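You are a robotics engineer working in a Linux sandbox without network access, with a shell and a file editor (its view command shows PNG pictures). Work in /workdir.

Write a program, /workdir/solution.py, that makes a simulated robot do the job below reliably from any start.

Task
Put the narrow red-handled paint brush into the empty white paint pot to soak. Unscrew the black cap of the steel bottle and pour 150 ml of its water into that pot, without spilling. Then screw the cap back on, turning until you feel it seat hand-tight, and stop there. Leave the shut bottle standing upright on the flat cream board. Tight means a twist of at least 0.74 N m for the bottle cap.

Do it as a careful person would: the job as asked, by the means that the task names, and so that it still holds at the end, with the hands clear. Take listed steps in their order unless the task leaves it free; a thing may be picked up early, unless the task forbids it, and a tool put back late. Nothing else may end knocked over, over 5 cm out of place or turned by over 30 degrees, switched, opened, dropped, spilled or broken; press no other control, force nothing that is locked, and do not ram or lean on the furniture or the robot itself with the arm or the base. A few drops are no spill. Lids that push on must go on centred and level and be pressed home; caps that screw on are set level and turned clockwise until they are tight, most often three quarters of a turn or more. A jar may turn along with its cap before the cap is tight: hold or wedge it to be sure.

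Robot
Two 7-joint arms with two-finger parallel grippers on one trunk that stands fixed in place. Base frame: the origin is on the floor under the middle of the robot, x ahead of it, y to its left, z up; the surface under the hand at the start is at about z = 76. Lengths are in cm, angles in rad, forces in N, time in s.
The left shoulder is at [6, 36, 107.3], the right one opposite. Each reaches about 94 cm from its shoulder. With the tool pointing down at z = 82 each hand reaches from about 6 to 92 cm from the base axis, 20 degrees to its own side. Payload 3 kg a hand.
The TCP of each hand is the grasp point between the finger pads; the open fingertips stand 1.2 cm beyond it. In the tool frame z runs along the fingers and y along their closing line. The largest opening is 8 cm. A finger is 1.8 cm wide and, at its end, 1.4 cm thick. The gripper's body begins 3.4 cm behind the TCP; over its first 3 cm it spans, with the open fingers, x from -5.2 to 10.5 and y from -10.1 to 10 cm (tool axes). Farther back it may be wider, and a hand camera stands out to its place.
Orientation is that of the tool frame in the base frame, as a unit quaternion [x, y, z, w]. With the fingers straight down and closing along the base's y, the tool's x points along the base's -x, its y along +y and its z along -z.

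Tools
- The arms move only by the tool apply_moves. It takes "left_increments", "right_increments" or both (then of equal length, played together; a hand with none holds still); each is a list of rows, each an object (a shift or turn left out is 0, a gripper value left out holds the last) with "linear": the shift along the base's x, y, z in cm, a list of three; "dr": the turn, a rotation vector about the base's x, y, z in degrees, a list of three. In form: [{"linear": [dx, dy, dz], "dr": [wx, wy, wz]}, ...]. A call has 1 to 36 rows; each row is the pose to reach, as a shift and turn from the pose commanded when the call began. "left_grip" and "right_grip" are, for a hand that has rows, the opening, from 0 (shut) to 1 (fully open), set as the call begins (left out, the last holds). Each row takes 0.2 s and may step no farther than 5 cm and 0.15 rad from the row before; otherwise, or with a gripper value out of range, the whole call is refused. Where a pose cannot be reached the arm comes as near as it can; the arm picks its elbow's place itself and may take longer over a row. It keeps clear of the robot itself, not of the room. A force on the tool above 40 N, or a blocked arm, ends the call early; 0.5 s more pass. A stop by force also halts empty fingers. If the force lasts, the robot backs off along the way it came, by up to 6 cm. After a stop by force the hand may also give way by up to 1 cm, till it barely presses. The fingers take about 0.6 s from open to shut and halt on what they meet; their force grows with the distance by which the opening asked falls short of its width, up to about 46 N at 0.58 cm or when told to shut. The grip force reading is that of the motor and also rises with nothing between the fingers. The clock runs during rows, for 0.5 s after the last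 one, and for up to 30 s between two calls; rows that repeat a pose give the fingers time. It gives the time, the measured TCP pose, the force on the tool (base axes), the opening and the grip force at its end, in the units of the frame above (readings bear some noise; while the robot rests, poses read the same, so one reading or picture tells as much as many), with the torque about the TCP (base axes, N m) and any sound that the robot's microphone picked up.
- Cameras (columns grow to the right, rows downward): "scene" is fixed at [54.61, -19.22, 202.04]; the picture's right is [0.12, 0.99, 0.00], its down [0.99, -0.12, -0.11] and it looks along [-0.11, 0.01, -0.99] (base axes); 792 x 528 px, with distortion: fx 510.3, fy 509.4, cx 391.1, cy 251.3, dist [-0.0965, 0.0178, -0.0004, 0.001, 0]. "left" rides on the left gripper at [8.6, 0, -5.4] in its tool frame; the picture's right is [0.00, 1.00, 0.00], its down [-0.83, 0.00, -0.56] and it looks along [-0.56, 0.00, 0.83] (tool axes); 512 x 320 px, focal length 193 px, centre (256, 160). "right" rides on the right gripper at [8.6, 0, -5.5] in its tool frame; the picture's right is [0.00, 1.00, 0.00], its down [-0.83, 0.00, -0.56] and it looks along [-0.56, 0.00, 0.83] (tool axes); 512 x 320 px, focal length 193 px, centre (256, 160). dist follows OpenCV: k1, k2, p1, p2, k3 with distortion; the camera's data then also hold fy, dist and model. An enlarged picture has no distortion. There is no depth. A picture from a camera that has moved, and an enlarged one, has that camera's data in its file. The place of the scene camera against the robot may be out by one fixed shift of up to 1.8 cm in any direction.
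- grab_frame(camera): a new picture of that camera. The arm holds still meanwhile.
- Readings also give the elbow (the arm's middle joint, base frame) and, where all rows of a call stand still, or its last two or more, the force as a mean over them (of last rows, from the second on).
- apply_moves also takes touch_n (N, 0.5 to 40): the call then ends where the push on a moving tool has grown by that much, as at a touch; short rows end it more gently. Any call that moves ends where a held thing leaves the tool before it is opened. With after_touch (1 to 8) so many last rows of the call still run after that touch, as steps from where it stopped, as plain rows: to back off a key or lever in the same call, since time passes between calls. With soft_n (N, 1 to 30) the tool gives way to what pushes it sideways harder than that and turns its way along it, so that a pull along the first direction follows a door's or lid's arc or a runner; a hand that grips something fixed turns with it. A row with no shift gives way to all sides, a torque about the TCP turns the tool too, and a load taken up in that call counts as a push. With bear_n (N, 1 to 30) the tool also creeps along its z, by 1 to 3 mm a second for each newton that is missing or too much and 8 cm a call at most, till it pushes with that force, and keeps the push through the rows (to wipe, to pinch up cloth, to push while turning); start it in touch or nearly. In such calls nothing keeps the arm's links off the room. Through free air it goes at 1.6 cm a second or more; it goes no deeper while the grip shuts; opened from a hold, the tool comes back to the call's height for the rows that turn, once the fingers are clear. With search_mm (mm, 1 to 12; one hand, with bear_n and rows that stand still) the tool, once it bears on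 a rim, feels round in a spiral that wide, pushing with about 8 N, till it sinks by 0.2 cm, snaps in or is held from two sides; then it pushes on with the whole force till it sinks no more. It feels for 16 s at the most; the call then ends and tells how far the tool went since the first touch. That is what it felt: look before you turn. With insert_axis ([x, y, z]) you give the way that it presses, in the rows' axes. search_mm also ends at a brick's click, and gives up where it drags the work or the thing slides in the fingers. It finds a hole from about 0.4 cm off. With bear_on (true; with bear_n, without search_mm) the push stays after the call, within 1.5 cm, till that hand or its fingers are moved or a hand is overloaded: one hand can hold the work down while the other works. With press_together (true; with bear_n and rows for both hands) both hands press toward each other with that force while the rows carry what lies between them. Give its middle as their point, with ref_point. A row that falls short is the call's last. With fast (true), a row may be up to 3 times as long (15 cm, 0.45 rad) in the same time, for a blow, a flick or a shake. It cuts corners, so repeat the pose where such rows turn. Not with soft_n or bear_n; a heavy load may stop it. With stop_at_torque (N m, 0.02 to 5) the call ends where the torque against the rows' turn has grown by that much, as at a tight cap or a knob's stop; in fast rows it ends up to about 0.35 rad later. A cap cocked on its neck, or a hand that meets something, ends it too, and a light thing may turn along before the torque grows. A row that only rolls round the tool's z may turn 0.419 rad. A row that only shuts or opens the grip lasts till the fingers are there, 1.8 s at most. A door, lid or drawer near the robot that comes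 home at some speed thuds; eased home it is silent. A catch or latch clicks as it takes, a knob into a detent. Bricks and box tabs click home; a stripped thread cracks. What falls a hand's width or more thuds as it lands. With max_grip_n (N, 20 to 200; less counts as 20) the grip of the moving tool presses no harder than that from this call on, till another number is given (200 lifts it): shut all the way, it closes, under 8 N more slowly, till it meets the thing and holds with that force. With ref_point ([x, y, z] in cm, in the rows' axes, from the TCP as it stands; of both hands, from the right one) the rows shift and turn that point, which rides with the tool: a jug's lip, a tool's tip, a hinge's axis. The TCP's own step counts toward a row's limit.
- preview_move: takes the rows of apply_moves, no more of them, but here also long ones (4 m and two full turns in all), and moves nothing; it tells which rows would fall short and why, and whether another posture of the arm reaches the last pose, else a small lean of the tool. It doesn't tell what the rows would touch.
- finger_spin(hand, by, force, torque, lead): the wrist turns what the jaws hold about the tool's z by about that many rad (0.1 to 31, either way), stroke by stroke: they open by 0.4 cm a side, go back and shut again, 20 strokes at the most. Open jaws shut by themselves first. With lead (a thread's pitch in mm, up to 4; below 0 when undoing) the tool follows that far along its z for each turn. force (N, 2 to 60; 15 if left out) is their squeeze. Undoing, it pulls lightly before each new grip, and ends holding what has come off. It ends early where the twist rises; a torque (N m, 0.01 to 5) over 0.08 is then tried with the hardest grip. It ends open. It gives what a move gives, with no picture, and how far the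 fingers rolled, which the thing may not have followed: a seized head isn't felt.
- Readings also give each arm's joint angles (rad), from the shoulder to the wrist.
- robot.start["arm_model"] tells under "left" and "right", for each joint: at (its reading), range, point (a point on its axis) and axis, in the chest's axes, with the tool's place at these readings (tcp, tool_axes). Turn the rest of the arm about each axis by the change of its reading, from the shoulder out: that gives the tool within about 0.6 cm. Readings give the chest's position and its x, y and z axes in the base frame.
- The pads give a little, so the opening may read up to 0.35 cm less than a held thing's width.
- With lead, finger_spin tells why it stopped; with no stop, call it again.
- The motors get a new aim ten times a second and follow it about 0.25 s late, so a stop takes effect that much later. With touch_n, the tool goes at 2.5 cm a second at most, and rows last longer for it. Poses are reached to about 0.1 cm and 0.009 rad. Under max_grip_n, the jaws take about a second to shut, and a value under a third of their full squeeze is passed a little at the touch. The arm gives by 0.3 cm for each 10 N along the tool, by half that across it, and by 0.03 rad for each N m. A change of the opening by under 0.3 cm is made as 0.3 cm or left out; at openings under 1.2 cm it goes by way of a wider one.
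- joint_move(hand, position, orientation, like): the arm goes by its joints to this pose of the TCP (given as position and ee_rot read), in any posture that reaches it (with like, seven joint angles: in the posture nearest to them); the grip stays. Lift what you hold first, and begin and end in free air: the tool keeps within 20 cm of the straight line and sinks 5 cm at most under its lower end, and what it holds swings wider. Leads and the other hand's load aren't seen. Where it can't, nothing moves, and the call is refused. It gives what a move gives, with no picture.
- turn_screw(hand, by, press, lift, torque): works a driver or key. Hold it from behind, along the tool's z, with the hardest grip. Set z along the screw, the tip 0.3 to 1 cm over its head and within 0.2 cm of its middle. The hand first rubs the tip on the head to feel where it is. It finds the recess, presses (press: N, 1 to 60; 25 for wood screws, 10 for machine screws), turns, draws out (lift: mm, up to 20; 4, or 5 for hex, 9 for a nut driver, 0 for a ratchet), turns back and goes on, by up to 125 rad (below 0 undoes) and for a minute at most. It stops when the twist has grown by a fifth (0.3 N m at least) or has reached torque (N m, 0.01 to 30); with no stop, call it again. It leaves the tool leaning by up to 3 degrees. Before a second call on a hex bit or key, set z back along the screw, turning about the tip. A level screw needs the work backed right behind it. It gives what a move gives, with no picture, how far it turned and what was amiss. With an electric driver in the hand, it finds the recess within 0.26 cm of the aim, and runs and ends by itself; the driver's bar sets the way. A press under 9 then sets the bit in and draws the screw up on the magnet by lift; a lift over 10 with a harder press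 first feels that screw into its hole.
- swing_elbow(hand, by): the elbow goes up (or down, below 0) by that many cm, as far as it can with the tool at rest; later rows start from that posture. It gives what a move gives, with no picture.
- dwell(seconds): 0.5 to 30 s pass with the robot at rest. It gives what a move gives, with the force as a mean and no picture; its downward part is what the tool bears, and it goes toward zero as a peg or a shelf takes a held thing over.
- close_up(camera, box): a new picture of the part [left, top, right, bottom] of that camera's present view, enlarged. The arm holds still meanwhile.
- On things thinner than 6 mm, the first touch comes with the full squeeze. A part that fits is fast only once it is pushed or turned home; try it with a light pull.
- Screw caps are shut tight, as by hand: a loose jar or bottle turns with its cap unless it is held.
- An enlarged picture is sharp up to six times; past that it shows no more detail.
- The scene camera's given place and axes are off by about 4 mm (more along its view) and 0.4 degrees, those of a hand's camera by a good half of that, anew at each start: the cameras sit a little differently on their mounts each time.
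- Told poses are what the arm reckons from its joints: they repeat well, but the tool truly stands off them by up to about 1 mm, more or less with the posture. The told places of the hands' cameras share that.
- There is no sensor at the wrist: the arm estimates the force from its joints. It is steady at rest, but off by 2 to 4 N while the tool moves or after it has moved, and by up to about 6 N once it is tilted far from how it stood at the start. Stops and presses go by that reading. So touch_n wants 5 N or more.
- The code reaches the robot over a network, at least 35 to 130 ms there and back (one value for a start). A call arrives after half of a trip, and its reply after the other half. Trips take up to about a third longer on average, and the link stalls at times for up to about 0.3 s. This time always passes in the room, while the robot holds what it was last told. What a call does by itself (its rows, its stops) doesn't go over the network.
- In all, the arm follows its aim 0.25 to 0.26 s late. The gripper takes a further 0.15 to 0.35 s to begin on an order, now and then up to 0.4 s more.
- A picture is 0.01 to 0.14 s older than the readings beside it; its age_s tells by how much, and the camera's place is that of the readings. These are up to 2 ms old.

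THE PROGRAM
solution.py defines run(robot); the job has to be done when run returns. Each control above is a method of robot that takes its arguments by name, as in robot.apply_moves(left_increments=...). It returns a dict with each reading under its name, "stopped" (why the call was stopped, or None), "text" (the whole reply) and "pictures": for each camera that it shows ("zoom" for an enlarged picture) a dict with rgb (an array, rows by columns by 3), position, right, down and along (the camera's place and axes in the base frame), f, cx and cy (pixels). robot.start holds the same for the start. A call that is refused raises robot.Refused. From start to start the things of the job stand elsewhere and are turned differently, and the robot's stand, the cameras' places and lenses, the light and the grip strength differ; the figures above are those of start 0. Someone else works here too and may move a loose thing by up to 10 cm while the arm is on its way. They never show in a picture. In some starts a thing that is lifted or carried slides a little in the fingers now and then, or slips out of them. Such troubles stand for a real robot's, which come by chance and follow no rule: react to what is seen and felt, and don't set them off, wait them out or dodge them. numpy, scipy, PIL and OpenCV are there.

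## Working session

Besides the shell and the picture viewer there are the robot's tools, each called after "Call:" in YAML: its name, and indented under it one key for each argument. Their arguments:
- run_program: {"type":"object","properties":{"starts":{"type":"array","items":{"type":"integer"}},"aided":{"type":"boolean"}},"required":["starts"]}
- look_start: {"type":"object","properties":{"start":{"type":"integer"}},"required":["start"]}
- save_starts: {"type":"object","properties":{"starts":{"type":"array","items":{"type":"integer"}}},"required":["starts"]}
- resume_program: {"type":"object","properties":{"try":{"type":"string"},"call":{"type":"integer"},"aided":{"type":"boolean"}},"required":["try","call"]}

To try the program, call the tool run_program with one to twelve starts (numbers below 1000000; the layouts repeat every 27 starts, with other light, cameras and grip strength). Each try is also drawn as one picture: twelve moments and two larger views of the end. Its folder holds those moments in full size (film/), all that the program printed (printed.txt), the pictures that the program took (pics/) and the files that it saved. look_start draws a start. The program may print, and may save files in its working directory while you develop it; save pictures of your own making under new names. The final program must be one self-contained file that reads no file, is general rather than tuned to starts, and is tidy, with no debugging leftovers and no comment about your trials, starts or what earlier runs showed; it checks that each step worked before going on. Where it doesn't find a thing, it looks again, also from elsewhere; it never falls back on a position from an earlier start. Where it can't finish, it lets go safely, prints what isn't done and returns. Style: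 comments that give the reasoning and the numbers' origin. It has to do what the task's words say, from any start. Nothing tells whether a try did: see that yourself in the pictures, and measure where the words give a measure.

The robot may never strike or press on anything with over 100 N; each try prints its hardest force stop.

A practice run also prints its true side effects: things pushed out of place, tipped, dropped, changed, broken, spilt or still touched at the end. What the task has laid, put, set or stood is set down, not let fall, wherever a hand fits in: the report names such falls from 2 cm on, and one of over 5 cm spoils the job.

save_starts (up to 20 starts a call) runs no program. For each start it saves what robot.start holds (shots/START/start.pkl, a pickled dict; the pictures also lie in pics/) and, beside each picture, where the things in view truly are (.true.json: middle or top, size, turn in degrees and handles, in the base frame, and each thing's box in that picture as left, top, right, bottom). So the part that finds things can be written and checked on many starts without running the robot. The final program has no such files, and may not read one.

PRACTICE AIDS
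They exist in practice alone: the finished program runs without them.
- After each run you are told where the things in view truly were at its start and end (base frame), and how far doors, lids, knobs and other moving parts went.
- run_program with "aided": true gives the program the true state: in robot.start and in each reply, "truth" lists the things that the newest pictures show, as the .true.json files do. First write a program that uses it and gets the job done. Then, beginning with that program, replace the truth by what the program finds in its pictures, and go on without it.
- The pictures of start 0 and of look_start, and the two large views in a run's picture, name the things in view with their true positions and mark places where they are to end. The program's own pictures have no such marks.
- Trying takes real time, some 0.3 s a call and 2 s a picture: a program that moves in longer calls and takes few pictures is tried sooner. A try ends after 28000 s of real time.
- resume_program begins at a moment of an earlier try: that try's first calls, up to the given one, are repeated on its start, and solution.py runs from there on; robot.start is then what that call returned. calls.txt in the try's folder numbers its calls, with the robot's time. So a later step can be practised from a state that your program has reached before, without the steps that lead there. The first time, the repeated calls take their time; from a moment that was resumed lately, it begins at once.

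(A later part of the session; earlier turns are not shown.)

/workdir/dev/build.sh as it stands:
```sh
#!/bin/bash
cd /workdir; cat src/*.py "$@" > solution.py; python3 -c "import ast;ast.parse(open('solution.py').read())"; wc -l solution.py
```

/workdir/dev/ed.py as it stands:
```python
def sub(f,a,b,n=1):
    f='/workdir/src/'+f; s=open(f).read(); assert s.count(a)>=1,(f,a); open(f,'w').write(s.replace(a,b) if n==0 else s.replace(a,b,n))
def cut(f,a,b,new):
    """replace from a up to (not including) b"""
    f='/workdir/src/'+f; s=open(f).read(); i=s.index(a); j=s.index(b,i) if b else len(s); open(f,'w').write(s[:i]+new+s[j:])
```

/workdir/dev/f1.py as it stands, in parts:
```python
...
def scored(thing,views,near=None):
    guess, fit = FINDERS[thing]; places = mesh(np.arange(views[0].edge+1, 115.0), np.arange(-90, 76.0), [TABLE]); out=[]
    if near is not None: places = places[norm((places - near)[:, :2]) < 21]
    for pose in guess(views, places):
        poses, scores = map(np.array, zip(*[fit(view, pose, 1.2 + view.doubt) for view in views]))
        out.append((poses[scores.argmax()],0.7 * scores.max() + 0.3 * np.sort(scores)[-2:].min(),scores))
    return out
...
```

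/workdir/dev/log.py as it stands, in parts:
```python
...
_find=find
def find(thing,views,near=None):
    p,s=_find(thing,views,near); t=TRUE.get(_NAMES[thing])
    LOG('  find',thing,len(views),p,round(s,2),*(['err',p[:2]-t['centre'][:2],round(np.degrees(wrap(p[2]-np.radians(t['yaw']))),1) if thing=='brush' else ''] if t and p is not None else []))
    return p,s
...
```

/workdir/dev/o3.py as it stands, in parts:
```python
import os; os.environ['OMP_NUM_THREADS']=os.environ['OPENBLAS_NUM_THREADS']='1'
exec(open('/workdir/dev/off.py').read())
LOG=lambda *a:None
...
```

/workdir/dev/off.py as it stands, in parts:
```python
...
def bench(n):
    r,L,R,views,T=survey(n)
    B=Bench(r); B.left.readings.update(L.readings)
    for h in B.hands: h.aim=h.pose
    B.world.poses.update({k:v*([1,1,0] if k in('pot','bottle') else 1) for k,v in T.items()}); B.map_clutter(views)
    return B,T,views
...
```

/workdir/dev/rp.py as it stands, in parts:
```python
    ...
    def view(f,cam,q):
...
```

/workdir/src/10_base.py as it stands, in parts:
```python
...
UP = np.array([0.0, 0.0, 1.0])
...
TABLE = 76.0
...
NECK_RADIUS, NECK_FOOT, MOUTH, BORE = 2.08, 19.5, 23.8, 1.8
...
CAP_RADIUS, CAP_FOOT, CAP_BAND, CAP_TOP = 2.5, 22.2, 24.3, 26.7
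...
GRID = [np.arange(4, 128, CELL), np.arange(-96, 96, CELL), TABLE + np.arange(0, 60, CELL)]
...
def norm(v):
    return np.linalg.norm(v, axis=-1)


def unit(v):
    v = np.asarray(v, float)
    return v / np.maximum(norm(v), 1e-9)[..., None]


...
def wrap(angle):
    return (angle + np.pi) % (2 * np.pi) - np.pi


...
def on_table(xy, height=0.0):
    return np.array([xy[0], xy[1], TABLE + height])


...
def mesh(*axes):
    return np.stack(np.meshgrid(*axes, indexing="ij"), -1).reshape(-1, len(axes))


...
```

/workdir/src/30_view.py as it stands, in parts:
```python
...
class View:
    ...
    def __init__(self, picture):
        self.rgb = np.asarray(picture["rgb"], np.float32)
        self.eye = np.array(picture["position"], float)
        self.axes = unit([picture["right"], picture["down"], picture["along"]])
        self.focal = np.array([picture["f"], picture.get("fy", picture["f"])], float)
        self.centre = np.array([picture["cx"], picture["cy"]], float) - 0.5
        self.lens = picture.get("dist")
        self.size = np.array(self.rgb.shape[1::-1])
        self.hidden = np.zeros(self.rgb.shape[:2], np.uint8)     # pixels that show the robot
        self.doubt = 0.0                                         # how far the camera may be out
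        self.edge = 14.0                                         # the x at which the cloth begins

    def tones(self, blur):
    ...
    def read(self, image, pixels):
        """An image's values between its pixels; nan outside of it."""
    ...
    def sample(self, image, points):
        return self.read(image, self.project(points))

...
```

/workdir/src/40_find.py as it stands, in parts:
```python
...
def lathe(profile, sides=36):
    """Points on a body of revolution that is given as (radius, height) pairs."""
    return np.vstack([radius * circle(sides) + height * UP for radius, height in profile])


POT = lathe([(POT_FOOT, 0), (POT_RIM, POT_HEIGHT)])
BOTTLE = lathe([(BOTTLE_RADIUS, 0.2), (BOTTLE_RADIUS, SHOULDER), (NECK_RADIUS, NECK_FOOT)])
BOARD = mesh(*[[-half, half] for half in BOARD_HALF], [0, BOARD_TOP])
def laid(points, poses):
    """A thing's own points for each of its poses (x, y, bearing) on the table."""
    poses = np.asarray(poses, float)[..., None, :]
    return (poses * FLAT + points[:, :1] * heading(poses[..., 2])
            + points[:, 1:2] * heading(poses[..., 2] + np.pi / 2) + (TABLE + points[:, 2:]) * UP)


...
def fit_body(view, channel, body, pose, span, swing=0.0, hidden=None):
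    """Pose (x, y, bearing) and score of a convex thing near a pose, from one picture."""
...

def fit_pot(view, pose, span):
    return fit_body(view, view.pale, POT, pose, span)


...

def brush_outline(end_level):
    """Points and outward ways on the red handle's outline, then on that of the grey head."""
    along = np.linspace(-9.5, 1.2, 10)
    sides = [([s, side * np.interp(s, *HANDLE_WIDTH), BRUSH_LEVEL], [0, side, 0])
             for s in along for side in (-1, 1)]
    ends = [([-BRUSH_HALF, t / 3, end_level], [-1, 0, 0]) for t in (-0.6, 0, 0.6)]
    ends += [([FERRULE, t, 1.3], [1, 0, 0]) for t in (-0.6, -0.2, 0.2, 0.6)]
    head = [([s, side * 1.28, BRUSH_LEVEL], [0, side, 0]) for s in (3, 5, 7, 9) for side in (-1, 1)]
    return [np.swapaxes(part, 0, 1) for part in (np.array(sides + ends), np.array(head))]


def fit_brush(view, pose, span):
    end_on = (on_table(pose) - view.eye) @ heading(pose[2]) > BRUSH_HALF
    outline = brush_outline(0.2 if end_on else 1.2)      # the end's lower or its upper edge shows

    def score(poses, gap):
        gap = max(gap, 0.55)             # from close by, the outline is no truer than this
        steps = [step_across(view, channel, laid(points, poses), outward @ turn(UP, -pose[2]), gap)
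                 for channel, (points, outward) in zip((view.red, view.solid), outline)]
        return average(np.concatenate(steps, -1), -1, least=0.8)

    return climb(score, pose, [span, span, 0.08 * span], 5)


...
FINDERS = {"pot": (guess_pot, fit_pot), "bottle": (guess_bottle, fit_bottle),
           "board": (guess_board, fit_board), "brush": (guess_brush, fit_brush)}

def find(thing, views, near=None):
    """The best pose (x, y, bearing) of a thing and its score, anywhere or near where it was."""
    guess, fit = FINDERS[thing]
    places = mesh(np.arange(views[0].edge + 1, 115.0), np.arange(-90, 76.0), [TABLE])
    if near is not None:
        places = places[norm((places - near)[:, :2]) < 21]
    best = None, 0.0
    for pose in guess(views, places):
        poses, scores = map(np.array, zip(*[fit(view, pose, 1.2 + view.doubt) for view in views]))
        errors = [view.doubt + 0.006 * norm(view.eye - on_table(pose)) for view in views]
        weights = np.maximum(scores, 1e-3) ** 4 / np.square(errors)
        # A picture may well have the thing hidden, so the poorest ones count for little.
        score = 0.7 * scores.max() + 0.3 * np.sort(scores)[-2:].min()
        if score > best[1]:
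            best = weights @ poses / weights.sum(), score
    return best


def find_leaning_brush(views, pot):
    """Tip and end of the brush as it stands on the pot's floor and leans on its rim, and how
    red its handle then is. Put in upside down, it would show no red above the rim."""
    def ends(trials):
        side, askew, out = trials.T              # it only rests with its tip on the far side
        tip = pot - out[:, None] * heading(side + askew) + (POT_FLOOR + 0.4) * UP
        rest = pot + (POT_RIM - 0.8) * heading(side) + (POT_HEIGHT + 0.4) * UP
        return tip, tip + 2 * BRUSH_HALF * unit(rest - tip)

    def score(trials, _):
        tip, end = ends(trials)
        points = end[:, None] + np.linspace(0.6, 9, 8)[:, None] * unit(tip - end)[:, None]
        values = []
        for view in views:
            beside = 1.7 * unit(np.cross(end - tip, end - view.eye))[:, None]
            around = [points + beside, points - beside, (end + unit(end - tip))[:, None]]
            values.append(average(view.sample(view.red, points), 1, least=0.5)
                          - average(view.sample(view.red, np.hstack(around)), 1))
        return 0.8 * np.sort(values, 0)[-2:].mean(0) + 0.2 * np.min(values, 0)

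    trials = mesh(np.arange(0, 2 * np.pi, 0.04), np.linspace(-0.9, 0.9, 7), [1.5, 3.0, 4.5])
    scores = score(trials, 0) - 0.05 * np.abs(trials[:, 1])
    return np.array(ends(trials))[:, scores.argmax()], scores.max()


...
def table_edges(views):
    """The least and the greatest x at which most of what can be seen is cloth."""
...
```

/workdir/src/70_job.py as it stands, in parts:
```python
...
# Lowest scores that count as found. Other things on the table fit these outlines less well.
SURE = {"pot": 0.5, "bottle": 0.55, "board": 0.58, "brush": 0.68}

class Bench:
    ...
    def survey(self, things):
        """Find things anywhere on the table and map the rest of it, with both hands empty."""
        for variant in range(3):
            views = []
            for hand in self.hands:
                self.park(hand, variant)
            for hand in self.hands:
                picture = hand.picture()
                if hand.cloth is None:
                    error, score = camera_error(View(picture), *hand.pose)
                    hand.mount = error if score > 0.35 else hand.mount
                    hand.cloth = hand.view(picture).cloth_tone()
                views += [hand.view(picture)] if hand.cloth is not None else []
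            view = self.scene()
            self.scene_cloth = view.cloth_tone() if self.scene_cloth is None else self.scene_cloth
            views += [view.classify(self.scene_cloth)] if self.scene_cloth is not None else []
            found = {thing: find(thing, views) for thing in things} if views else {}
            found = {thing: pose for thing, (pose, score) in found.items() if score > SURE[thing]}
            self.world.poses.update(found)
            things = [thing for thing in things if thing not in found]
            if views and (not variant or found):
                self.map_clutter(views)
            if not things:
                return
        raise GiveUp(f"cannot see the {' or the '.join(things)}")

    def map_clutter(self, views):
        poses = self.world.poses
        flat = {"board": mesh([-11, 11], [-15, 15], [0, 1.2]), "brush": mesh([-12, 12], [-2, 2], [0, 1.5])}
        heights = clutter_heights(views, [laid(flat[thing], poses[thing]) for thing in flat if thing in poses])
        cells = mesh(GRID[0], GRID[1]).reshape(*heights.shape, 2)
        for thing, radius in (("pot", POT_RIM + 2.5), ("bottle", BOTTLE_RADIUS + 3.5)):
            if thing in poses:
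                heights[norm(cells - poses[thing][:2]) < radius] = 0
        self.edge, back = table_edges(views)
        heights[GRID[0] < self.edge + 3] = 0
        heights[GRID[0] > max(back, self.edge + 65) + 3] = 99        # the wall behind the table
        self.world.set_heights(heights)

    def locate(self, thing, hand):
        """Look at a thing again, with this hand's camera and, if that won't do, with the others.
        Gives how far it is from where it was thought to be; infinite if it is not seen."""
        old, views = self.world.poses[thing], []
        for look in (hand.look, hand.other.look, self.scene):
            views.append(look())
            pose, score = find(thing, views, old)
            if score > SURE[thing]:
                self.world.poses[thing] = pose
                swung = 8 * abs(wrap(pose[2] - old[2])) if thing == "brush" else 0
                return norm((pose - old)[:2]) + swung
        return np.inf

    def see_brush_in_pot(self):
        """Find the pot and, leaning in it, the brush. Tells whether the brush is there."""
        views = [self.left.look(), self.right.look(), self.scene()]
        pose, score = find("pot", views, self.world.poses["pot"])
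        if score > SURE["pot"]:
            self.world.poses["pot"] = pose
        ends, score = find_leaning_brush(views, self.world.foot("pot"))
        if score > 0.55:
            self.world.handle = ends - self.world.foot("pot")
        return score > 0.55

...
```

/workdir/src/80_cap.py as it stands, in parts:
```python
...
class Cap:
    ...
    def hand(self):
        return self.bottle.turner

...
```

View /workdir/dev/v.png

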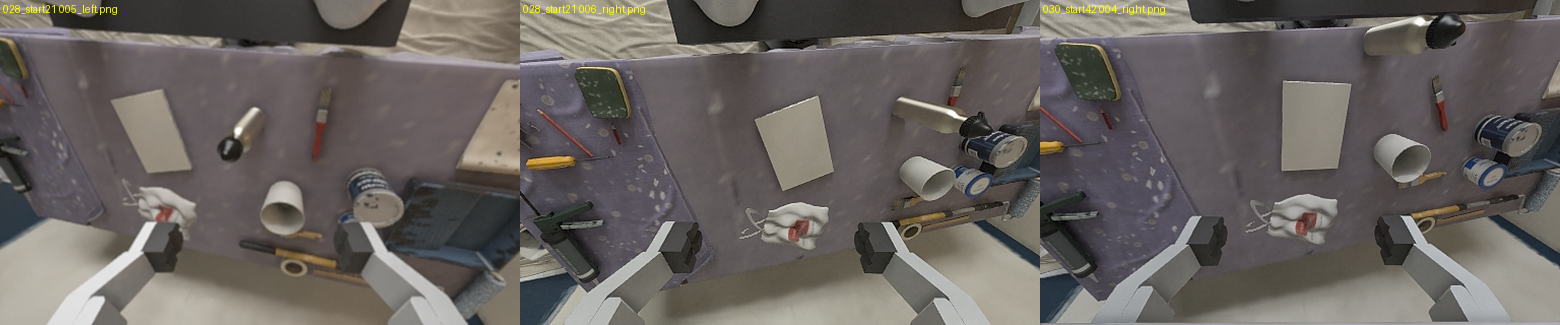

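```bash
cd /workdir && cat > /tmp/e.py <<'EOF'
exec(open('/workdir/dev/ed.py').read())
sub('30_view.py','''        self.edge = 14.0                                         # the x at which the cloth begins
''','')
cut('40_find.py','def fit_pot(','def brush_outline(','''def fit_pot(view, pose, span, _):
    return fit_body(view, view.pale, POT, pose, span)


def fit_board(view, pose, span, _):
    return fit_body(view, view.pale, BOARD, pose, span, swing=0.2)


def fit_bottle(view, pose, span, edge):
    """The body's outline is left out where the neck rises out of it, and where it has the pale
    floor behind it, past the table's edge. Half of the score goes to the black cap."""
    def no_cloth_behind(points):
        rays = unit(points - view.eye)
        neck = on_table(pose) + np.linspace(NECK_FOOT, CAP_BAND, 5)[:, None] * UP - view.eye
        lands = view.eye[0] + rays[:, 0] * (view.eye[2] - TABLE) / np.maximum(-rays[:, 2], 0.01)
        return (norm(np.cross(rays[:, None], neck)).min(1) < CAP_RADIUS + 0.4) | (lands < edge)

    pose, score = fit_body(view, view.solid, BOTTLE, pose, span, hidden=no_cloth_behind)
    cap = view.sample(view.dark, laid(lathe([(1.6, CAP_FOOT + 1), (0.9, CAP_BAND)], 8), pose))
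    return pose, score * (0.5 + 0.5 * np.nan_to_num(cap, nan=0.6).mean())


''')
sub('40_find.py','def fit_brush(view, pose, span):','def fit_brush(view, pose, span, _):')
cut('40_find.py','def find(thing','def find_leaning_brush(','''def find(thing, views, edge, near=None):
    """The best pose (x, y, bearing) of a thing and its score, near where it was or anywhere on
    the table, which begins at x = edge."""
    guess, fit = FINDERS[thing]
    places = mesh(np.arange(edge + 2, 115.0), np.arange(-90, 76.0), [TABLE])
    if near is not None:
        places = places[norm((places - near)[:, :2]) < 21]
    best = near, 0.0
    for pose in guess(views, places):
        poses, scores = map(np.array, zip(*[fit(view, pose, 1.2 + view.doubt, edge) for view in views]))
        errors = [view.doubt + 0.006 * norm(view.eye - on_table(pose)) for view in views]
        weights = np.maximum(scores, 1e-3) ** 4 / np.square(errors)
        pose = weights @ poses / weights.sum()
        # A picture may well have the thing hidden, so the poorest ones count for little.
        score = 0.7 * scores.max() + 0.3 * np.sort(scores)[-2:].min()
        if score > best[1] and pose[0] > edge + 1:
            best = pose, score
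    return best


''')
sub('70_job.py','''            found = {thing: find(thing, views) for thing in things} if views else {}
''','''            if not views:
                continue
            self.edge, back = table_edges(views)
            found = {thing: find(thing, views, self.edge) for thing in things}
''')
sub('70_job.py','''            if views and (not variant or found):
                self.map_clutter(views)''','''            if not variant or found:
                self.map_clutter(views, back)''')
sub('70_job.py','def map_clutter(self, views):','def map_clutter(self, views, back):')
sub('70_job.py','''        self.edge, back = table_edges(views)
        heights[GRID[0] < self''','''        heights[GRID[0] < self''')
cut('70_job.py','    def locate(self','    def see_brush_in_pot(','''    def locate(self, thing, hand):
        """Look at a thing again, with this hand's camera and, if that won't do, with the others.
        Gives how far it is from where it was thought to be; infinite if it is not seen. Sheen or
        a shadow may spoil the fit, so a poorer one is enough to show that it is still there."""
        old, views, unsure = self.world.poses[thing], [], np.inf
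        for look in (hand.look, hand.other.look, self.scene):
            views.append(look())
            pose, score = find(thing, views, self.edge, old)
            shift = norm((pose - old)[:2]) + (8 * abs(wrap(pose[2] - old[2])) if thing == "brush" else 0)
            if score > SURE[thing]:
                self.world.poses[thing] = pose
                return shift
            if score > 0.7 * SURE[thing] and shift < 1.2:
                unsure = shift
        return unsure

''')
sub('70_job.py','find("pot", views, self.world.poses["pot"])','find("pot", views, self.edge, self.world.poses["pot"])')
sub('70_job.py','"bottle": 0.55','"bottle": 0.5')
EOF
python3 /tmp/e.py
python3 - <<'EOF'
s=open('/workdir/dev/log.py').read()
s=s.replace("def find(thing,views,near=None):\n    p,s=_find(thing,views,near)","def find(thing,views,edge,near=None):\n    p,s=_find(thing,views,edge,near)"); open('/workdir/dev/log.py','w').write(s)
s=open('/workdir/dev/off.py').read()
s=s.replace("B.map_clutter(views)","B.edge,back=table_edges(views); B.map_clutter(views,back)"); open('/workdir/dev/off.py','w').write(s)
s=open('/workdir/dev/f1.py').read()
s=s.replace("views[0].edge+1","views[0].edge+2").replace("1.2 + view.doubt)","1.2 + view.doubt, view.edge)").replace("        out.append((poses[scores.argmax()]","        if poses[scores.argmax()][0]>views[0].edge+1: out.append((poses[scores.argmax()]"); open('/workdir/dev/f1.py','w').write(s)
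EOF
python3 dev/f1.py bottle; grep -v " wary spot None" /tmp/o3.txt | cut -c1-150 | grep -v "wary spot \[" 
```

```text
bottle survey 80 true [0.36 0.55 0.58 0.59 0.61 0.62 0.65 0.66 0.66 0.66 0.67 0.67 0.67 0.67] false [0.34 0.34 0.35 0.36 0.37 0.38 0.39 0.41] err [0.44 1.58 1.72]
   low 031_start51/pics/009_left.png [0.24 0.41 0.12]
   low 029_start25/pics/009_left.png [0.5  0.54 0.55]
   low 030_start25/pics/003_left.png [0.42 0.62 0.49]
   low 029_start25/pics/003_left.png [0.43 0.64 0.49]
   false 028_start18/pics/003_left.png [81.09 45.61  0.  ] [0.29 0.19 0.46]
   false 031_start51/pics/003_left.png [ 35.  -60.8   0. ] [0.32 0.13 0.42]
   false 030_start24/pics/003_left.png [ 35.21 -60.95   0.  ] [0.29 0.11 0.42]
bottle single 159 true [0.   0.   0.   0.16 0.18 0.2  0.22 0.24 0.27 0.3  0.32 0.36 0.38 0.38] false [0.42 0.43 0.43 0.43 0.43 0.44 0.54 0.57] err [0.27 0.5  2.14]
   false 031_start49/pics/044_right.png [45.54 16.92  0.  ] [0.57]
   false 024_start8/pics/043_right.png [44.94 25.18  0.  ] [0.54]
   false 021_start0/pics/048_right.png [27.79 -5.11  0.  ] [0.44]
```

```bash
cd /workdir; dev/build.sh dev/log.py dev/t4.py
```

```text
2306 solution.py
```

Call:
run_program:
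  starts: [51,48,50,52,53,54,56,57,58,59,60,61]
  aided: true

```text
start 51: the program ran to its end; ended at 379 s after 277 calls; force stops 0; side effects: none; picture: runs/032_start51/film.png
truly, at the start (base frame, cm): narrow paint brush middle [30.9, 30.2, 76.7], turned 137.0 degrees; paint pot middle [58.8, 38.5, 82.0], turned -47.0 degrees; steel bottle middle [28.2, 9.8, 87.9], turned 77.0 degrees; sample board middle [52.0, -27.1, 76.6], turned -51.0 degrees; bottle cap middle [28.3, 10.4, 100.5], turned 77.0 degrees; tin lid middle [59.0, 58.0, 88.8], turned -75.0 degrees
truly, at the end (base frame, cm): narrow paint brush middle [60.1, 40.4, 84.6], turned -120.0 degrees; paint pot middle [58.8, 38.5, 82.0], turned -47.0 degrees; steel bottle middle [51.9, -26.9, 89.1], turned 18.0 degrees; sample board middle [52.0, -27.1, 76.6], turned -51.0 degrees; bottle cap middle [51.3, -27.1, 101.8], turned -160.0 degrees
truly, parts that move: pole grip slides from 0 (shut) to 360 (open) mm: -0 at the start, -0 to -0 on the way, -0 at the end; pole locking collar turns from 0 (shut) to 90 (open) degrees: 0 at the start, 0 to 0 on the way, 0 at the end
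Done, with 156 ml in the pot.

start 48: the program ran to its end; ended at 289 s after 245 calls; force stops 0; side effects: none; picture: runs/032_start48/film.png
truly, at the start (base frame, cm): narrow paint brush middle [37.4, 35.6, 76.7], turned -178.0 degrees; paint pot middle [63.8, 28.6, 82.0], turned -32.0 degrees; steel bottle middle [37.2, 16.1, 87.9], turned 169.0 degrees; sample board middle [47.3, -19.8, 76.6], turned 105.0 degrees; bottle cap middle [36.6, 16.2, 100.5], turned 169.0 degrees; tin lid middle [54.0, 53.0, 88.8], turned -75.0 degrees; navy paint tin middle [54.0, 53.0, 82.2], turned -75.0 degrees
truly, at the end (base frame, cm): narrow paint brush middle [64.8, 30.5, 84.6], turned -121.0 degrees; paint pot middle [63.8, 28.6, 82.0], turned -32.0 degrees; steel bottle middle [47.6, -19.7, 89.1], turned 168.0 degrees; sample board middle [47.3, -19.8, 76.6], turned 105.0 degrees; bottle cap middle [48.2, -19.7, 101.8], turned -2.0 degrees
truly, parts that move: pole grip slides from 0 (shut) to 360 (open) mm: -0 at the start, -0 to -0 on the way, -0 at the end; pole locking collar turns from 0 (shut) to 90 (open) degrees: 0 at the start, 0 to 0 on the way, 0 at the end
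Done, with 155 ml in the pot.

start 50: the program ran to its end; ended at 327 s after 260 calls; force stops 0; side effects: none; picture: runs/032_start50/film.png
truly, at the start (base frame, cm): narrow paint brush middle [51.1, 28.6, 76.7], turned -142.0 degrees; paint pot middle [36.8, 9.7, 82.0], turned 11.0 degrees; steel bottle middle [59.9, -5.9, 87.9], turned 20.0 degrees; sample board middle [36.6, -19.3, 76.6], turned 160.0 degrees; bottle cap middle [60.5, -5.7, 100.5], turned 20.0 degrees; tin lid middle [59.0, 48.0, 88.8], turned -75.0 degrees; navy paint tin middle [59.0, 48.0, 82.2], turned -75.0 degrees; lid middle [76.0, 49.0, 84.8], turned -80.0 degrees
truly, at the end (base frame, cm): narrow paint brush middle [38.0, 11.6, 84.6], turned -123.0 degrees; paint pot middle [36.8, 9.7, 82.0], turned 11.0 degrees; steel bottle middle [37.2, -19.6, 89.1], turned 66.0 degrees; sample board middle [36.6, -19.3, 76.6], turned 160.0 degrees; bottle cap middle [36.9, -20.2, 101.8], turned -118.0 degrees
truly, parts that move: pole grip slides from 0 (shut) to 360 (open) mm: -0 at the start, -0 to -0 on the way, -0 at the end; pole locking collar turns from 0 (shut) to 90 (open) degrees: 0 at the start, 0 to 0 on the way, 0 at the end
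Done, with 152 ml in the pot.

start 52: the program ran to its end; ended at 315 s after 253 calls; force stops 0; side effects: none; picture: runs/032_start52/film.png
truly, at the start (base frame, cm): narrow paint brush middle [36.7, 27.1, 76.7], turned -109.0 degrees; paint pot middle [55.0, 22.1, 82.0], turned 176.0 degrees; steel bottle middle [64.8, -8.8, 87.9], turned -154.0 degrees; sample board middle [40.6, -19.2, 76.6], turned 37.0 degrees; bottle cap middle [64.2, -9.1, 100.5], turned -154.0 degrees; tin lid middle [54.0, 53.0, 88.8], turned -75.0 degrees
truly, at the end (base frame, cm): narrow paint brush middle [59.6, 30.4, 84.6], turned -147.0 degrees; paint pot middle [57.7, 29.3, 82.0], turned 177.0 degrees; steel bottle middle [41.3, -13.5, 89.1], turned 150.0 degrees; sample board middle [40.6, -19.2, 76.6], turned 37.0 degrees; bottle cap middle [41.9, -13.8, 101.8], turned -27.0 degrees
truly, parts that move: pole grip slides from 0 (shut) to 360 (open) mm: -0 at the start, -0 to -0 on the way, -0 at the end; pole locking collar turns from 0 (shut) to 90 (open) degrees: 0 at the start, 0 to 0 on the way, 0 at the end
Done, with 154 ml in the pot.

start 53: the program ran to its end; ended at 367 s after 274 calls; force stops 0; side effects: none; picture: runs/032_start53/film.png
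truly, at the start (base frame, cm): narrow paint brush middle [24.9, 23.6, 76.7], turned -91.0 degrees; paint pot middle [42.5, 28.6, 82.0], turned 126.0 degrees; steel bottle middle [51.1, -8.6, 87.9], turned -88.0 degrees; sample board middle [34.1, -40.3, 76.6], turned 87.0 degrees; bottle cap middle [51.1, -9.2, 100.5], turned -88.0 degrees; tin lid middle [54.0, 53.0, 88.8], turned -75.0 degrees; wide paint brush middle [68.3, 29.6, 76.7], turned -86.0 degrees
truly, at the end (base frame, cm): narrow paint brush middle [42.2, 30.8, 84.6], turned -89.0 degrees; paint pot middle [42.5, 28.6, 82.0], turned 126.0 degrees; steel bottle middle [33.9, -40.2, 89.1], turned -36.0 degrees; sample board middle [34.1, -40.3, 76.6], turned 87.0 degrees; bottle cap middle [33.2, -40.0, 101.8], turned 164.0 degrees
truly, parts that move: pole grip slides from 0 (shut) to 360 (open) mm: -0 at the start, -0 to -0 on the way, -0 at the end
Done, with 154 ml in the pot.

start 54: the program ran to its end; ended at 339 s after 271 calls; force stops 0; side effects: none; picture: runs/032_start54/film.png
truly, at the start (base frame, cm): narrow paint brush middle [29.3, 7.4, 76.7], turned 105.0 degrees; paint pot middle [54.7, 7.4, 82.0], turned 52.0 degrees; steel bottle middle [31.7, -15.2, 87.9], turned 153.0 degrees; sample board middle [69.8, -47.2, 76.6], turned 106.0 degrees; bottle cap middle [31.1, -14.9, 100.5], turned 153.0 degrees
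truly, at the end (base frame, cm): narrow paint brush middle [56.6, 8.5, 84.6], turned -149.0 degrees; paint pot middle [54.7, 7.4, 82.0], turned 52.0 degrees; steel bottle middle [70.5, -47.8, 89.1], turned 70.0 degrees; sample board middle [69.8, -47.2, 76.6], turned 106.0 degrees
truly, parts that move: pole grip slides from 0 (shut) to 360 (open) mm: -0 at the start, -0 to -0 on the way, -0 at the end; pole locking collar turns from 0 (shut) to 90 (open) degrees: 0 at the start, 0 to 0 on the way, 0 at the end; caulking gun trigger turns from 0 (shut) to 24 (open) degrees: -0 at the start, -0 to -0 on the way, -0 at the end; rod release plate turns from 0 (shut) to 7 (open) degrees: -0 at the start, -0 to -0 on the way, -0 at the end; plunger rod slides from 0 (shut) to 180 (open) mm: 0 at the start, 0 to 0 on the way, 0 at the end
Done, with 150 ml in the pot.

start 56: the program ran to its end; ended at 335 s after 268 calls; force stops 0; side effects: none; picture: runs/032_start56/film.png
truly, at the start (base frame, cm): narrow paint brush middle [46.7, 30.7, 76.7], turned -146.0 degrees; paint pot middle [47.4, 7.8, 82.0], turned 4.0 degrees; steel bottle middle [25.3, -7.7, 87.9], turned 32.0 degrees; sample board middle [50.0, -30.4, 76.6], turned 110.0 degrees; bottle cap middle [25.8, -7.4, 100.5], turned 32.0 degrees; tin lid middle [54.0, 48.0, 88.8], turned -75.0 degrees
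truly, at the end (base frame, cm): narrow paint brush middle [48.6, 9.7, 84.6], turned -120.0 degrees; paint pot middle [47.4, 7.8, 82.0], turned 4.0 degrees; steel bottle middle [51.8, -31.6, 89.1], turned 23.0 degrees; sample board middle [50.0, -30.4, 76.6], turned 110.0 degrees; bottle cap middle [51.2, -31.8, 101.8], turned -158.0 degrees
truly, parts that move: pole grip slides from 0 (shut) to 360 (open) mm: -0 at the start, -0 to -0 on the way, -0 at the end; pole locking collar turns from 0 (shut) to 90 (open) degrees: 0 at the start, 0 to 0 on the way, 0 at the end
Done, with 153 ml in the pot.

start 57: the program ran to its end; ended at 301 s after 242 calls; force stops 0; side effects: none; picture: runs/032_start57/film.png
truly, at the start (base frame, cm): narrow paint brush middle [34.6, 36.4, 76.7], turned -7.0 degrees; paint pot middle [54.4, 12.6, 82.0], turned -113.0 degrees; steel bottle middle [35.3, -13.9, 87.9], turned 32.0 degrees; sample board middle [32.4, -34.1, 76.6], turned -69.0 degrees; bottle cap middle [35.8, -13.6, 100.5], turned 32.0 degrees; tin lid middle [54.0, 53.0, 88.8], turned -75.0 degrees; wide paint brush middle [77.9, 29.6, 76.7], turned -86.0 degrees
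truly, at the end (base frame, cm): narrow paint brush middle [56.2, 13.7, 84.6], turned -151.0 degrees; paint pot middle [54.4, 12.6, 82.0], turned -113.0 degrees; steel bottle middle [32.5, -34.3, 89.1], turned 41.0 degrees; sample board middle [32.4, -34.1, 76.6], turned -69.0 degrees; bottle cap middle [32.0, -34.7, 101.8], turned -140.0 degrees
truly, parts that move: pole grip slides from 0 (shut) to 360 (open) mm: -0 at the start, -0 to -0 on the way, -0 at the end
Done, with 153 ml in the pot.

start 58: the program ran to its end; ended at 311 s after 171 calls; force stops 2, the hardest at 51 N; side effects: none; picture: runs/032_start58/film.png
truly, at the start (base frame, cm): narrow paint brush middle [82.2, -1.6, 76.7], turned 161.0 degrees; paint pot middle [87.4, -25.3, 82.0], turned 18.0 degrees; steel bottle middle [69.2, -30.5, 87.9], turned 38.0 degrees; sample board middle [79.2, -62.8, 76.6], turned -35.0 degrees; bottle cap middle [69.7, -30.1, 100.5], turned 38.0 degrees
truly, at the end (base frame, cm): narrow paint brush middle [88.5, -27.2, 84.7], turned 120.0 degrees; paint pot middle [87.4, -25.3, 82.0], turned 18.0 degrees; steel bottle middle [71.0, -15.0, 87.9], turned 28.0 degrees; sample board middle [79.2, -62.8, 76.6], turned -35.0 degrees
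Stopped, since the bottle cannot be stood on the table again. Not done: the water is not all poured; the cap is not known to be tight; the bottle is not on the board.

start 59: the program ran to its end; ended at 296 s after 237 calls; force stops 0; side effects: none; picture: runs/032_start59/film.png
truly, at the start (base frame, cm): narrow paint brush middle [29.8, -1.5, 76.7], turned 7.0 degrees; paint pot middle [55.5, 13.8, 82.0], turned -60.0 degrees; steel bottle middle [49.5, -14.0, 87.9], turned 73.0 degrees; sample board middle [43.8, -36.6, 76.6], turned -110.0 degrees; bottle cap middle [49.7, -13.4, 100.5], turned 73.0 degrees
truly, at the end (base frame, cm): narrow paint brush middle [56.5, 15.7, 84.6], turned -122.0 degrees; paint pot middle [55.5, 13.8, 82.0], turned -60.0 degrees; steel bottle middle [42.6, -37.2, 89.1], turned 95.0 degrees; sample board middle [43.8, -36.6, 76.6], turned -110.0 degrees; bottle cap middle [42.8, -37.8, 101.8], turned -77.0 degrees
truly, parts that move: pole grip slides from 0 (shut) to 360 (open) mm: -0 at the start, -0 to -0 on the way, -0 at the end; pole locking collar turns from 0 (shut) to 90 (open) degrees: 0 at the start, 0 to 0 on the way, 0 at the end
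Done, with 156 ml in the pot.

start 60: the program ran to its end; ended at 297 s after 242 calls; force stops 0; side effects: none; picture: runs/032_start60/film.png
truly, at the start (base frame, cm): narrow paint brush middle [58.8, 22.6, 76.7], turned -154.0 degrees; paint pot middle [73.7, 3.9, 82.0], turned -45.0 degrees; steel bottle middle [64.8, -13.6, 87.9], turned -47.0 degrees; sample board middle [62.1, -36.8, 76.6], turned 168.0 degrees; bottle cap middle [65.2, -14.1, 100.5], turned -47.0 degrees; tin lid middle [79.0, 48.0, 88.8], turned -75.0 degrees
truly, at the end (base frame, cm): narrow paint brush middle [75.5, 4.9, 84.6], turned -153.0 degrees; paint pot middle [73.6, 3.9, 82.0], turned -45.0 degrees; steel bottle middle [62.0, -37.1, 89.1], turned -31.0 degrees; sample board middle [62.1, -36.8, 76.6], turned 168.0 degrees; bottle cap middle [61.4, -36.8, 101.8], turned 154.0 degrees
truly, parts that move: pole grip slides from 0 (shut) to 360 (open) mm: -0 at the start, -0 to -0 on the way, -0 at the end
Done, with 147 ml in the pot.

start 61: the program ran to its end; ended at 98 s after 45 calls; force stops 0; side effects: none; picture: runs/032_start61/film.png
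truly, at the start (base frame, cm): narrow paint brush middle [28.1, 24.8, 76.7], turned -100.0 degrees; paint pot middle [42.4, 17.9, 82.0], turned -87.0 degrees; steel bottle middle [27.5, -2.6, 87.9], turned -102.0 degrees; sample board middle [41.4, -40.2, 76.6], turned -51.0 degrees; bottle cap middle [27.4, -3.2, 100.5], turned -102.0 degrees; tin lid middle [59.0, 48.0, 88.8], turned -75.0 degrees; navy paint tin middle [59.0, 48.0, 82.2], turned -75.0 degrees
truly, at the end (base frame, cm): narrow paint brush middle [44.3, 19.0, 84.6], turned -151.0 degrees; paint pot middle [42.4, 17.9, 82.0], turned -87.0 degrees; steel bottle middle [27.5, -2.6, 87.9], turned -102.0 degrees; sample board middle [41.4, -40.2, 76.6], turned -51.0 degrees; bottle cap middle [27.4, -3.2, 100.5], turned -102.0 degrees
Stopped, since there is no place where both hands can work on the bottle. Not done: the water is not all poured; the cap is not known to be tight; the bottle is not on the board.
```

```bash
cd /workdir; echo 52; grep -n "MOVED\|STATE\|find pot\|find board\|put_in\|stayed\|on board" runs/032_start52/log.txt | cut -c1-170; echo 61; grep "find\|GIVE\|<\|STATE" runs/032_start61/log.txt | cut -c1-170 | tail -32
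```

```text
52
10:  find pot 3 [54.67 21.9   0.  ] 0.83 err [-0.33 -0.2 ] 
12:  find board 3 [ 40.64 -19.4    0.65] 0.88 err [ 0.04 -0.2 ] 
21:MOVED paint pot [55.0, 22.1, 82.0] [57.4, 28.5, 82.0] 176.0 177.0 0
44:  find pot 1 [71.68 20.68  0.  ] 0.19 err [13.98 -8.62] 
46:  find pot 2 [57.42 29.3   0.  ] 0.58 err [-0.28  0.  ] 
52:  find pot 1 [53.65 52.11  0.  ] 0.27 err [-4.05 22.81] 
54:  find pot 2 [57.24 29.32  0.  ] 0.57 err [-0.46  0.02] 
63:  <put_in 0.8s True
72:  find pot 3 [57.26 29.01  0.  ] 0.79 err [-0.44 -0.29] 
74:STATE brush 43
78:  find pot 1 [57.34 29.22  0.  ] 0.8 err [-0.36 -0.08] 
97:STATE hold 56
143:STATE open 94
151:  find pot 1 [58.07 29.52  0.  ] 0.83 err [0.37 0.22] 
169:  find pot 1 [58.06 29.5   0.  ] 0.82 err [0.36 0.2 ] 
178:stayed [-0.02  0.01 -0.02] 0.8777777777777778 0.8444444444444444
321:STATE poured 183
402:STATE shut 227
407:  find board 1 [ 41.23 -13.65   2.23] 0.66 err [0.63 5.55] 
421:  find board 1 [23.12 -6.7   0.14] 0.05 err [-17.48  12.5 ] 
423:  find board 2 [ 49.72 -17.4    0.99] 0.07 err [9.12 1.8 ] 
425:  find board 3 [ 40.81 -19.49   0.7 ] 0.51 err [ 0.21 -0.29] 
440:  find board 1 [ 40.77 -19.22   0.65] 0.8 err [ 0.17 -0.02] 
444:on board [0.88 0.74 0.83] [3.76 4.16 0.  ]
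61
  <put_in 0.8s True
  find pot 3 [42.16 17.85  0.  ] 0.8 err [-0.24 -0.05] 
  <find_leaning_brush 0.0s (([[38.35, 15.46, 77.1 ],    [50.81, 23.27, 93.05]]), (0.824968489549835))
STATE brush 38
  find bottle 1 [27.52 -2.31  0.  ] 0.47 err [0.02 0.29] 
  find bottle 2 [27.35 -2.87  0.  ] 0.52 err [-0.15 -0.27] 
  find pot 1 [42.02 17.84  0.  ] 0.81 err [-0.38 -0.06] 
  <plan_hold 0.3s None
  <plan_hold 6.8s (right, (1.3962634015954636), ([-0.16, 0.43, 0.23, 2.48, 1.77, 1.43, 0.22]))
  <plan_hold 5.1s (right, (1.3962634015954636), ([-0.17, 0.49, 0.24, 2.36, 1.75, 1.4 , 0.28]))
  <plan_hold 5.1s (right, (1.3962634015954636), ([-0.21, 0.48, 0.18, 2.37, 1.67, 1.45, 0.29]))
  <plan_hold 5.1s (right, (1.3962634015954636), ([-0.24, 0.37, 0.09, 2.59, 1.58, 1.54, 0.19]))
  <plan_hold 5.3s (right, (1.3962634015954636), ([-0.28, 0.43, 0.04, 2.46, 1.5 , 1.57, 0.26]))
  <plan_hold 5.2s (right, (1.3962634015954636), ([-0.13, 0.57, 0.3 , 2.22, 1.79, 1.32, 0.32]))
  <plan_hold 6.2s (right, (1.3962634015954636), ([-0.32, 0.45, -0.02, 2.42, 1.42, 1.62, 0.27]))
  <plan_hold 4.5s (right, (1.3962634015954636), ([-0.1 , 0.59, 0.35, 2.19, 1.86, 1.26, 0.31]))
  <plan_hold 4.0s (right, (1.3962634015954636), ([-0.14, 0.64, 0.3 , 2.09, 1.76, 1.29, 0.38]))
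  <plan_hold 4.4s (right, (1.0471975511965976), ([0.11, 0.51, 0.07, 2.29, 2.23, 1.33, 0.25]))
  <plan_move 51.7s (None, None)
  <plan_hold 0.3s None
  <plan_hold 4.9s (right, (1.3962634015954636), ([-0.16, 0.43, 0.23, 2.48, 1.77, 1.43, 0.22]))
  <plan_hold 4.5s (right, (1.3962634015954636), ([-0.17, 0.49, 0.24, 2.36, 1.75, 1.4 , 0.28]))
  <plan_hold 4.3s (right, (1.3962634015954636), ([-0.21, 0.48, 0.18, 2.37, 1.67, 1.45, 0.29]))
  <plan_hold 5.2s (right, (1.3962634015954636), ([-0.24, 0.37, 0.09, 2.59, 1.58, 1.54, 0.19]))
  <plan_hold 5.1s (right, (1.3962634015954636), ([-0.28, 0.43, 0.04, 2.46, 1.5 , 1.57, 0.26]))
  <plan_hold 5.1s (right, (1.3962634015954636), ([-0.13, 0.57, 0.3 , 2.22, 1.79, 1.32, 0.32]))
  <plan_hold 6.3s (right, (1.3962634015954636), ([-0.32, 0.45, -0.02, 2.42, 1.42, 1.62, 0.27]))
  <plan_hold 5.1s (right, (1.3962634015954636), ([-0.1 , 0.59, 0.35, 2.19, 1.86, 1.26, 0.31]))
  <plan_hold 4.1s (right, (1.3962634015954636), ([-0.14, 0.64, 0.3 , 2.09, 1.76, 1.29, 0.38]))
  <plan_hold 5.0s (right, (1.0471975511965976), ([0.11, 0.51, 0.07, 2.29, 2.23, 1.33, 0.25]))
  <plan_move 49.8s (None, None)
GIVEUP there is no place where both hands can work on the bottle
```

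```bash
cd /workdir && sed -n '/STATE brush/,$p' runs/032_start58/log.txt | grep -v "pic \|held" | sed 's/ M \[[^]]*\]//' | cut -c1-230 | awk 'NR<=22 || /sag|GIVE|!!|STATE|<|down|REFUS/' | head -90
```

```text
STATE brush 62
  find bottle 1 [ 68.68 -30.41   0.  ] 0.77 err [-0.52  0.09] 
  find pot 1 [ 87.36 -24.48   0.  ] 0.83 err [-0.04  0.82] 
  <plan_hold 3.2s None
  <plan_hold 20.5s None
  <plan_hold 5.9s (right, (5.934119456780721), ([ 0.54, 0.62, 0.36, 2.17, -2. , 1.61, -0.44]))
  <plan_move 30.8s (([68.68, -8. , 76. ]), (right, (1.3962634015954636), ([-0.52, 0.84, 0.05, 1.67, 1.29, 1.73, 0.62])))
  <plan_work 34.0s (([68.68, -8. , 76. ]), (right, (1.3962634015954636), ([-0.52, 0.84, 0.05, 1.67, 1.29, 1.73, 0.62])))
#65 joint t124.6 R298 r [64.48, -37.41, 125.38] F [0.0, 0.0, -0.7] w 7.99 q [-0.23, 0.28, 0.1, 1.23, 0.31, 1.87, 0.15] 
#66 joint t126.6 R301 r [67.31, -42.15, 99.76] F [-3.0, 1.0, -4.8] w 7.99 q [-0.51, 0.72, 0.08, 1.56, 1.15, 1.85, 0.61] 
#67 joint t127.7 R303 r [66.38, -43.59, 89.08] F [-1.6, 2.0, -3.5] w 7.99 q [-0.54, 0.84, 0.07, 1.67, 1.29, 1.72, 0.62] 
  find bottle 1 [ 69.25 -30.57   0.  ] 0.65 err [ 0.05 -0.07] 
#69 apply t129.2 R305 r [67.92, -37.78, 85.0] F [-2.0, 1.2, -4.0] w 7.99 q [-0.47, 0.91, 0.11, 1.66, 1.33, 1.62, 0.58] 
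ahead [ 0.03 -0.01  0.  ] 0.66 [ 0.08 -0.07]
#71 apply t133.5 R312 r [69.23, -30.9, 84.95] F [-3.2, 1.3, -4.8] w 7.99 q [-0.4, 0.9, 0.17, 1.7, 1.4, 1.52, 0.56] {'touch_n': 6.0}
#72 apply t135.1 R315 r [69.2, -30.9, 84.95] F [-4.2, 1.0, -4.7] w 6.53 q [-0.4, 0.9, 0.17, 1.7, 1.4, 1.52, 0.56] {'right_grip': 0.0}
  <take 0.3s True
#73 apply t136.9 R319 r [69.16, -30.83, 95.91] F [-2.7, 2.4, -9.5] w 6.53 q [-0.42, 0.65, 0.2, 1.83, 1.42, 1.53, 0.68] 
sag 0.0 0.88 0.01
#75 apply t138.7 R325 r [68.93, -19.55, 95.98] F [-2.1, 0.4, -8.2] w 6.53 q [-0.3, 0.62, 0.29, 1.9, 1.55, 1.37, 0.64] 
sag 0.0 0.84 -0.02
#77 apply t140.6 R330 r [68.65, -8.34, 95.95] F [-3.1, 2.4, -8.3] w 6.53 q [-0.18, 0.64, 0.38, 1.88, 1.69, 1.21, 0.6] 
sag 0.0 0.86 -0.05
#80 apply t145.9 R344 r [68.6, -8.3, 84.98] F [-2.6, 1.5, -8.2] w 6.53 q [-0.13, 0.89, 0.32, 1.76, 1.67, 1.23, 0.47] {'touch_n': 6.0} !! stopped in row 16 (right hand): the force on the tool changed by as much as was asked; the co
#81 apply t147.1 R347 r [68.6, -8.31, 84.98] F [-3.0, 1.8, -7.6] w 6.53 q [-0.13, 0.89, 0.32, 1.76, 1.67, 1.23, 0.47] {'touch_n': 6.0} !! stopped in row 3 (right hand): the force on the tool changed by as much as was asked; the co
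  <lower 0.0s True
  <plan_hold 6.3s (right, (5.934119456780721), ([ 0.54, 0.62, 0.38, 2.16, -2. , 1.61, -0.44]))
  <plan_work 6.3s (None, (right, (5.934119456780721), ([ 0.54, 0.62, 0.38, 2.16, -2. , 1.61, -0.44])))
  <take 0.6s True
STATE hold 99
  <go_over 0.2s (4.1887902047863905)
  <go_over 0.2s (3.839724354387525)
  <lift_off 0.0s True
STATE open 136
REFUSED joint_move left it found no way there; nothing moved
REFUSED joint_move left it found no way there; nothing moved
sag 0.0 0.73 -0.08
sag 4.0 0.74 4.03
sag 0.25 0.68 7.61
#151 apply t256.9 R717 r [70.61, -14.12, 92.58] F [-1.3, -1.3, -4.8] w 6.44 q [0.36, 0.61, 0.2, 2.02, -2.2, 1.37, -0.52]  !! stopped in row 3 (right hand): the force on the tool passed its limit at 51 N (the readings are from afte
sag 0.0 0.7 7.39
GIVEUP the bottle cannot be stood on the table again
#153 apply t258.5 R741 r [71.23, -14.66, 92.4] F [-2.7, -2.1, -0.8] w 6.44 q [0.36, 0.62, 0.19, 2.0, -2.22, 1.38, -0.51]  !! stopped in row 2 (right hand): the force on the tool passed its limit at 42 N (the readings are from afte
sag 0.0 0.7 7.3
GIVEUP the bottle cannot be stood on the table again
#160 apply t290.9 R857 l [79.16, 31.98, 77.62] F [-0.6, 0.0, 1.9] w 4.95 q [0.04, 0.97, 0.02, 1.35, -0.02, 0.82, 0.45] {'touch_n': 6.0} !! stopped in row 19 (left hand): the force on the tool changed by as much as was asked; the c
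#161 apply t292.2 R861 l [79.13, 32.0, 77.62] F [-0.3, -0.1, 1.5] w 4.95 q [0.04, 0.97, 0.02, 1.35, -0.02, 0.82, 0.45] {'touch_n': 6.0} !! stopped in row 4 (left hand): the force on the tool changed by as much as was asked; the co
#165 apply t298.6 R879 r [71.22, -14.66, 92.39] F [-1.2, -0.1, -3.9] w 6.44 q [0.36, 0.62, 0.18, 2.0, -2.22, 1.38, -0.5] {'touch_n': 6.0} !! stopped in row 4 (right hand): the force on the tool changed by as much as was asked; the
```

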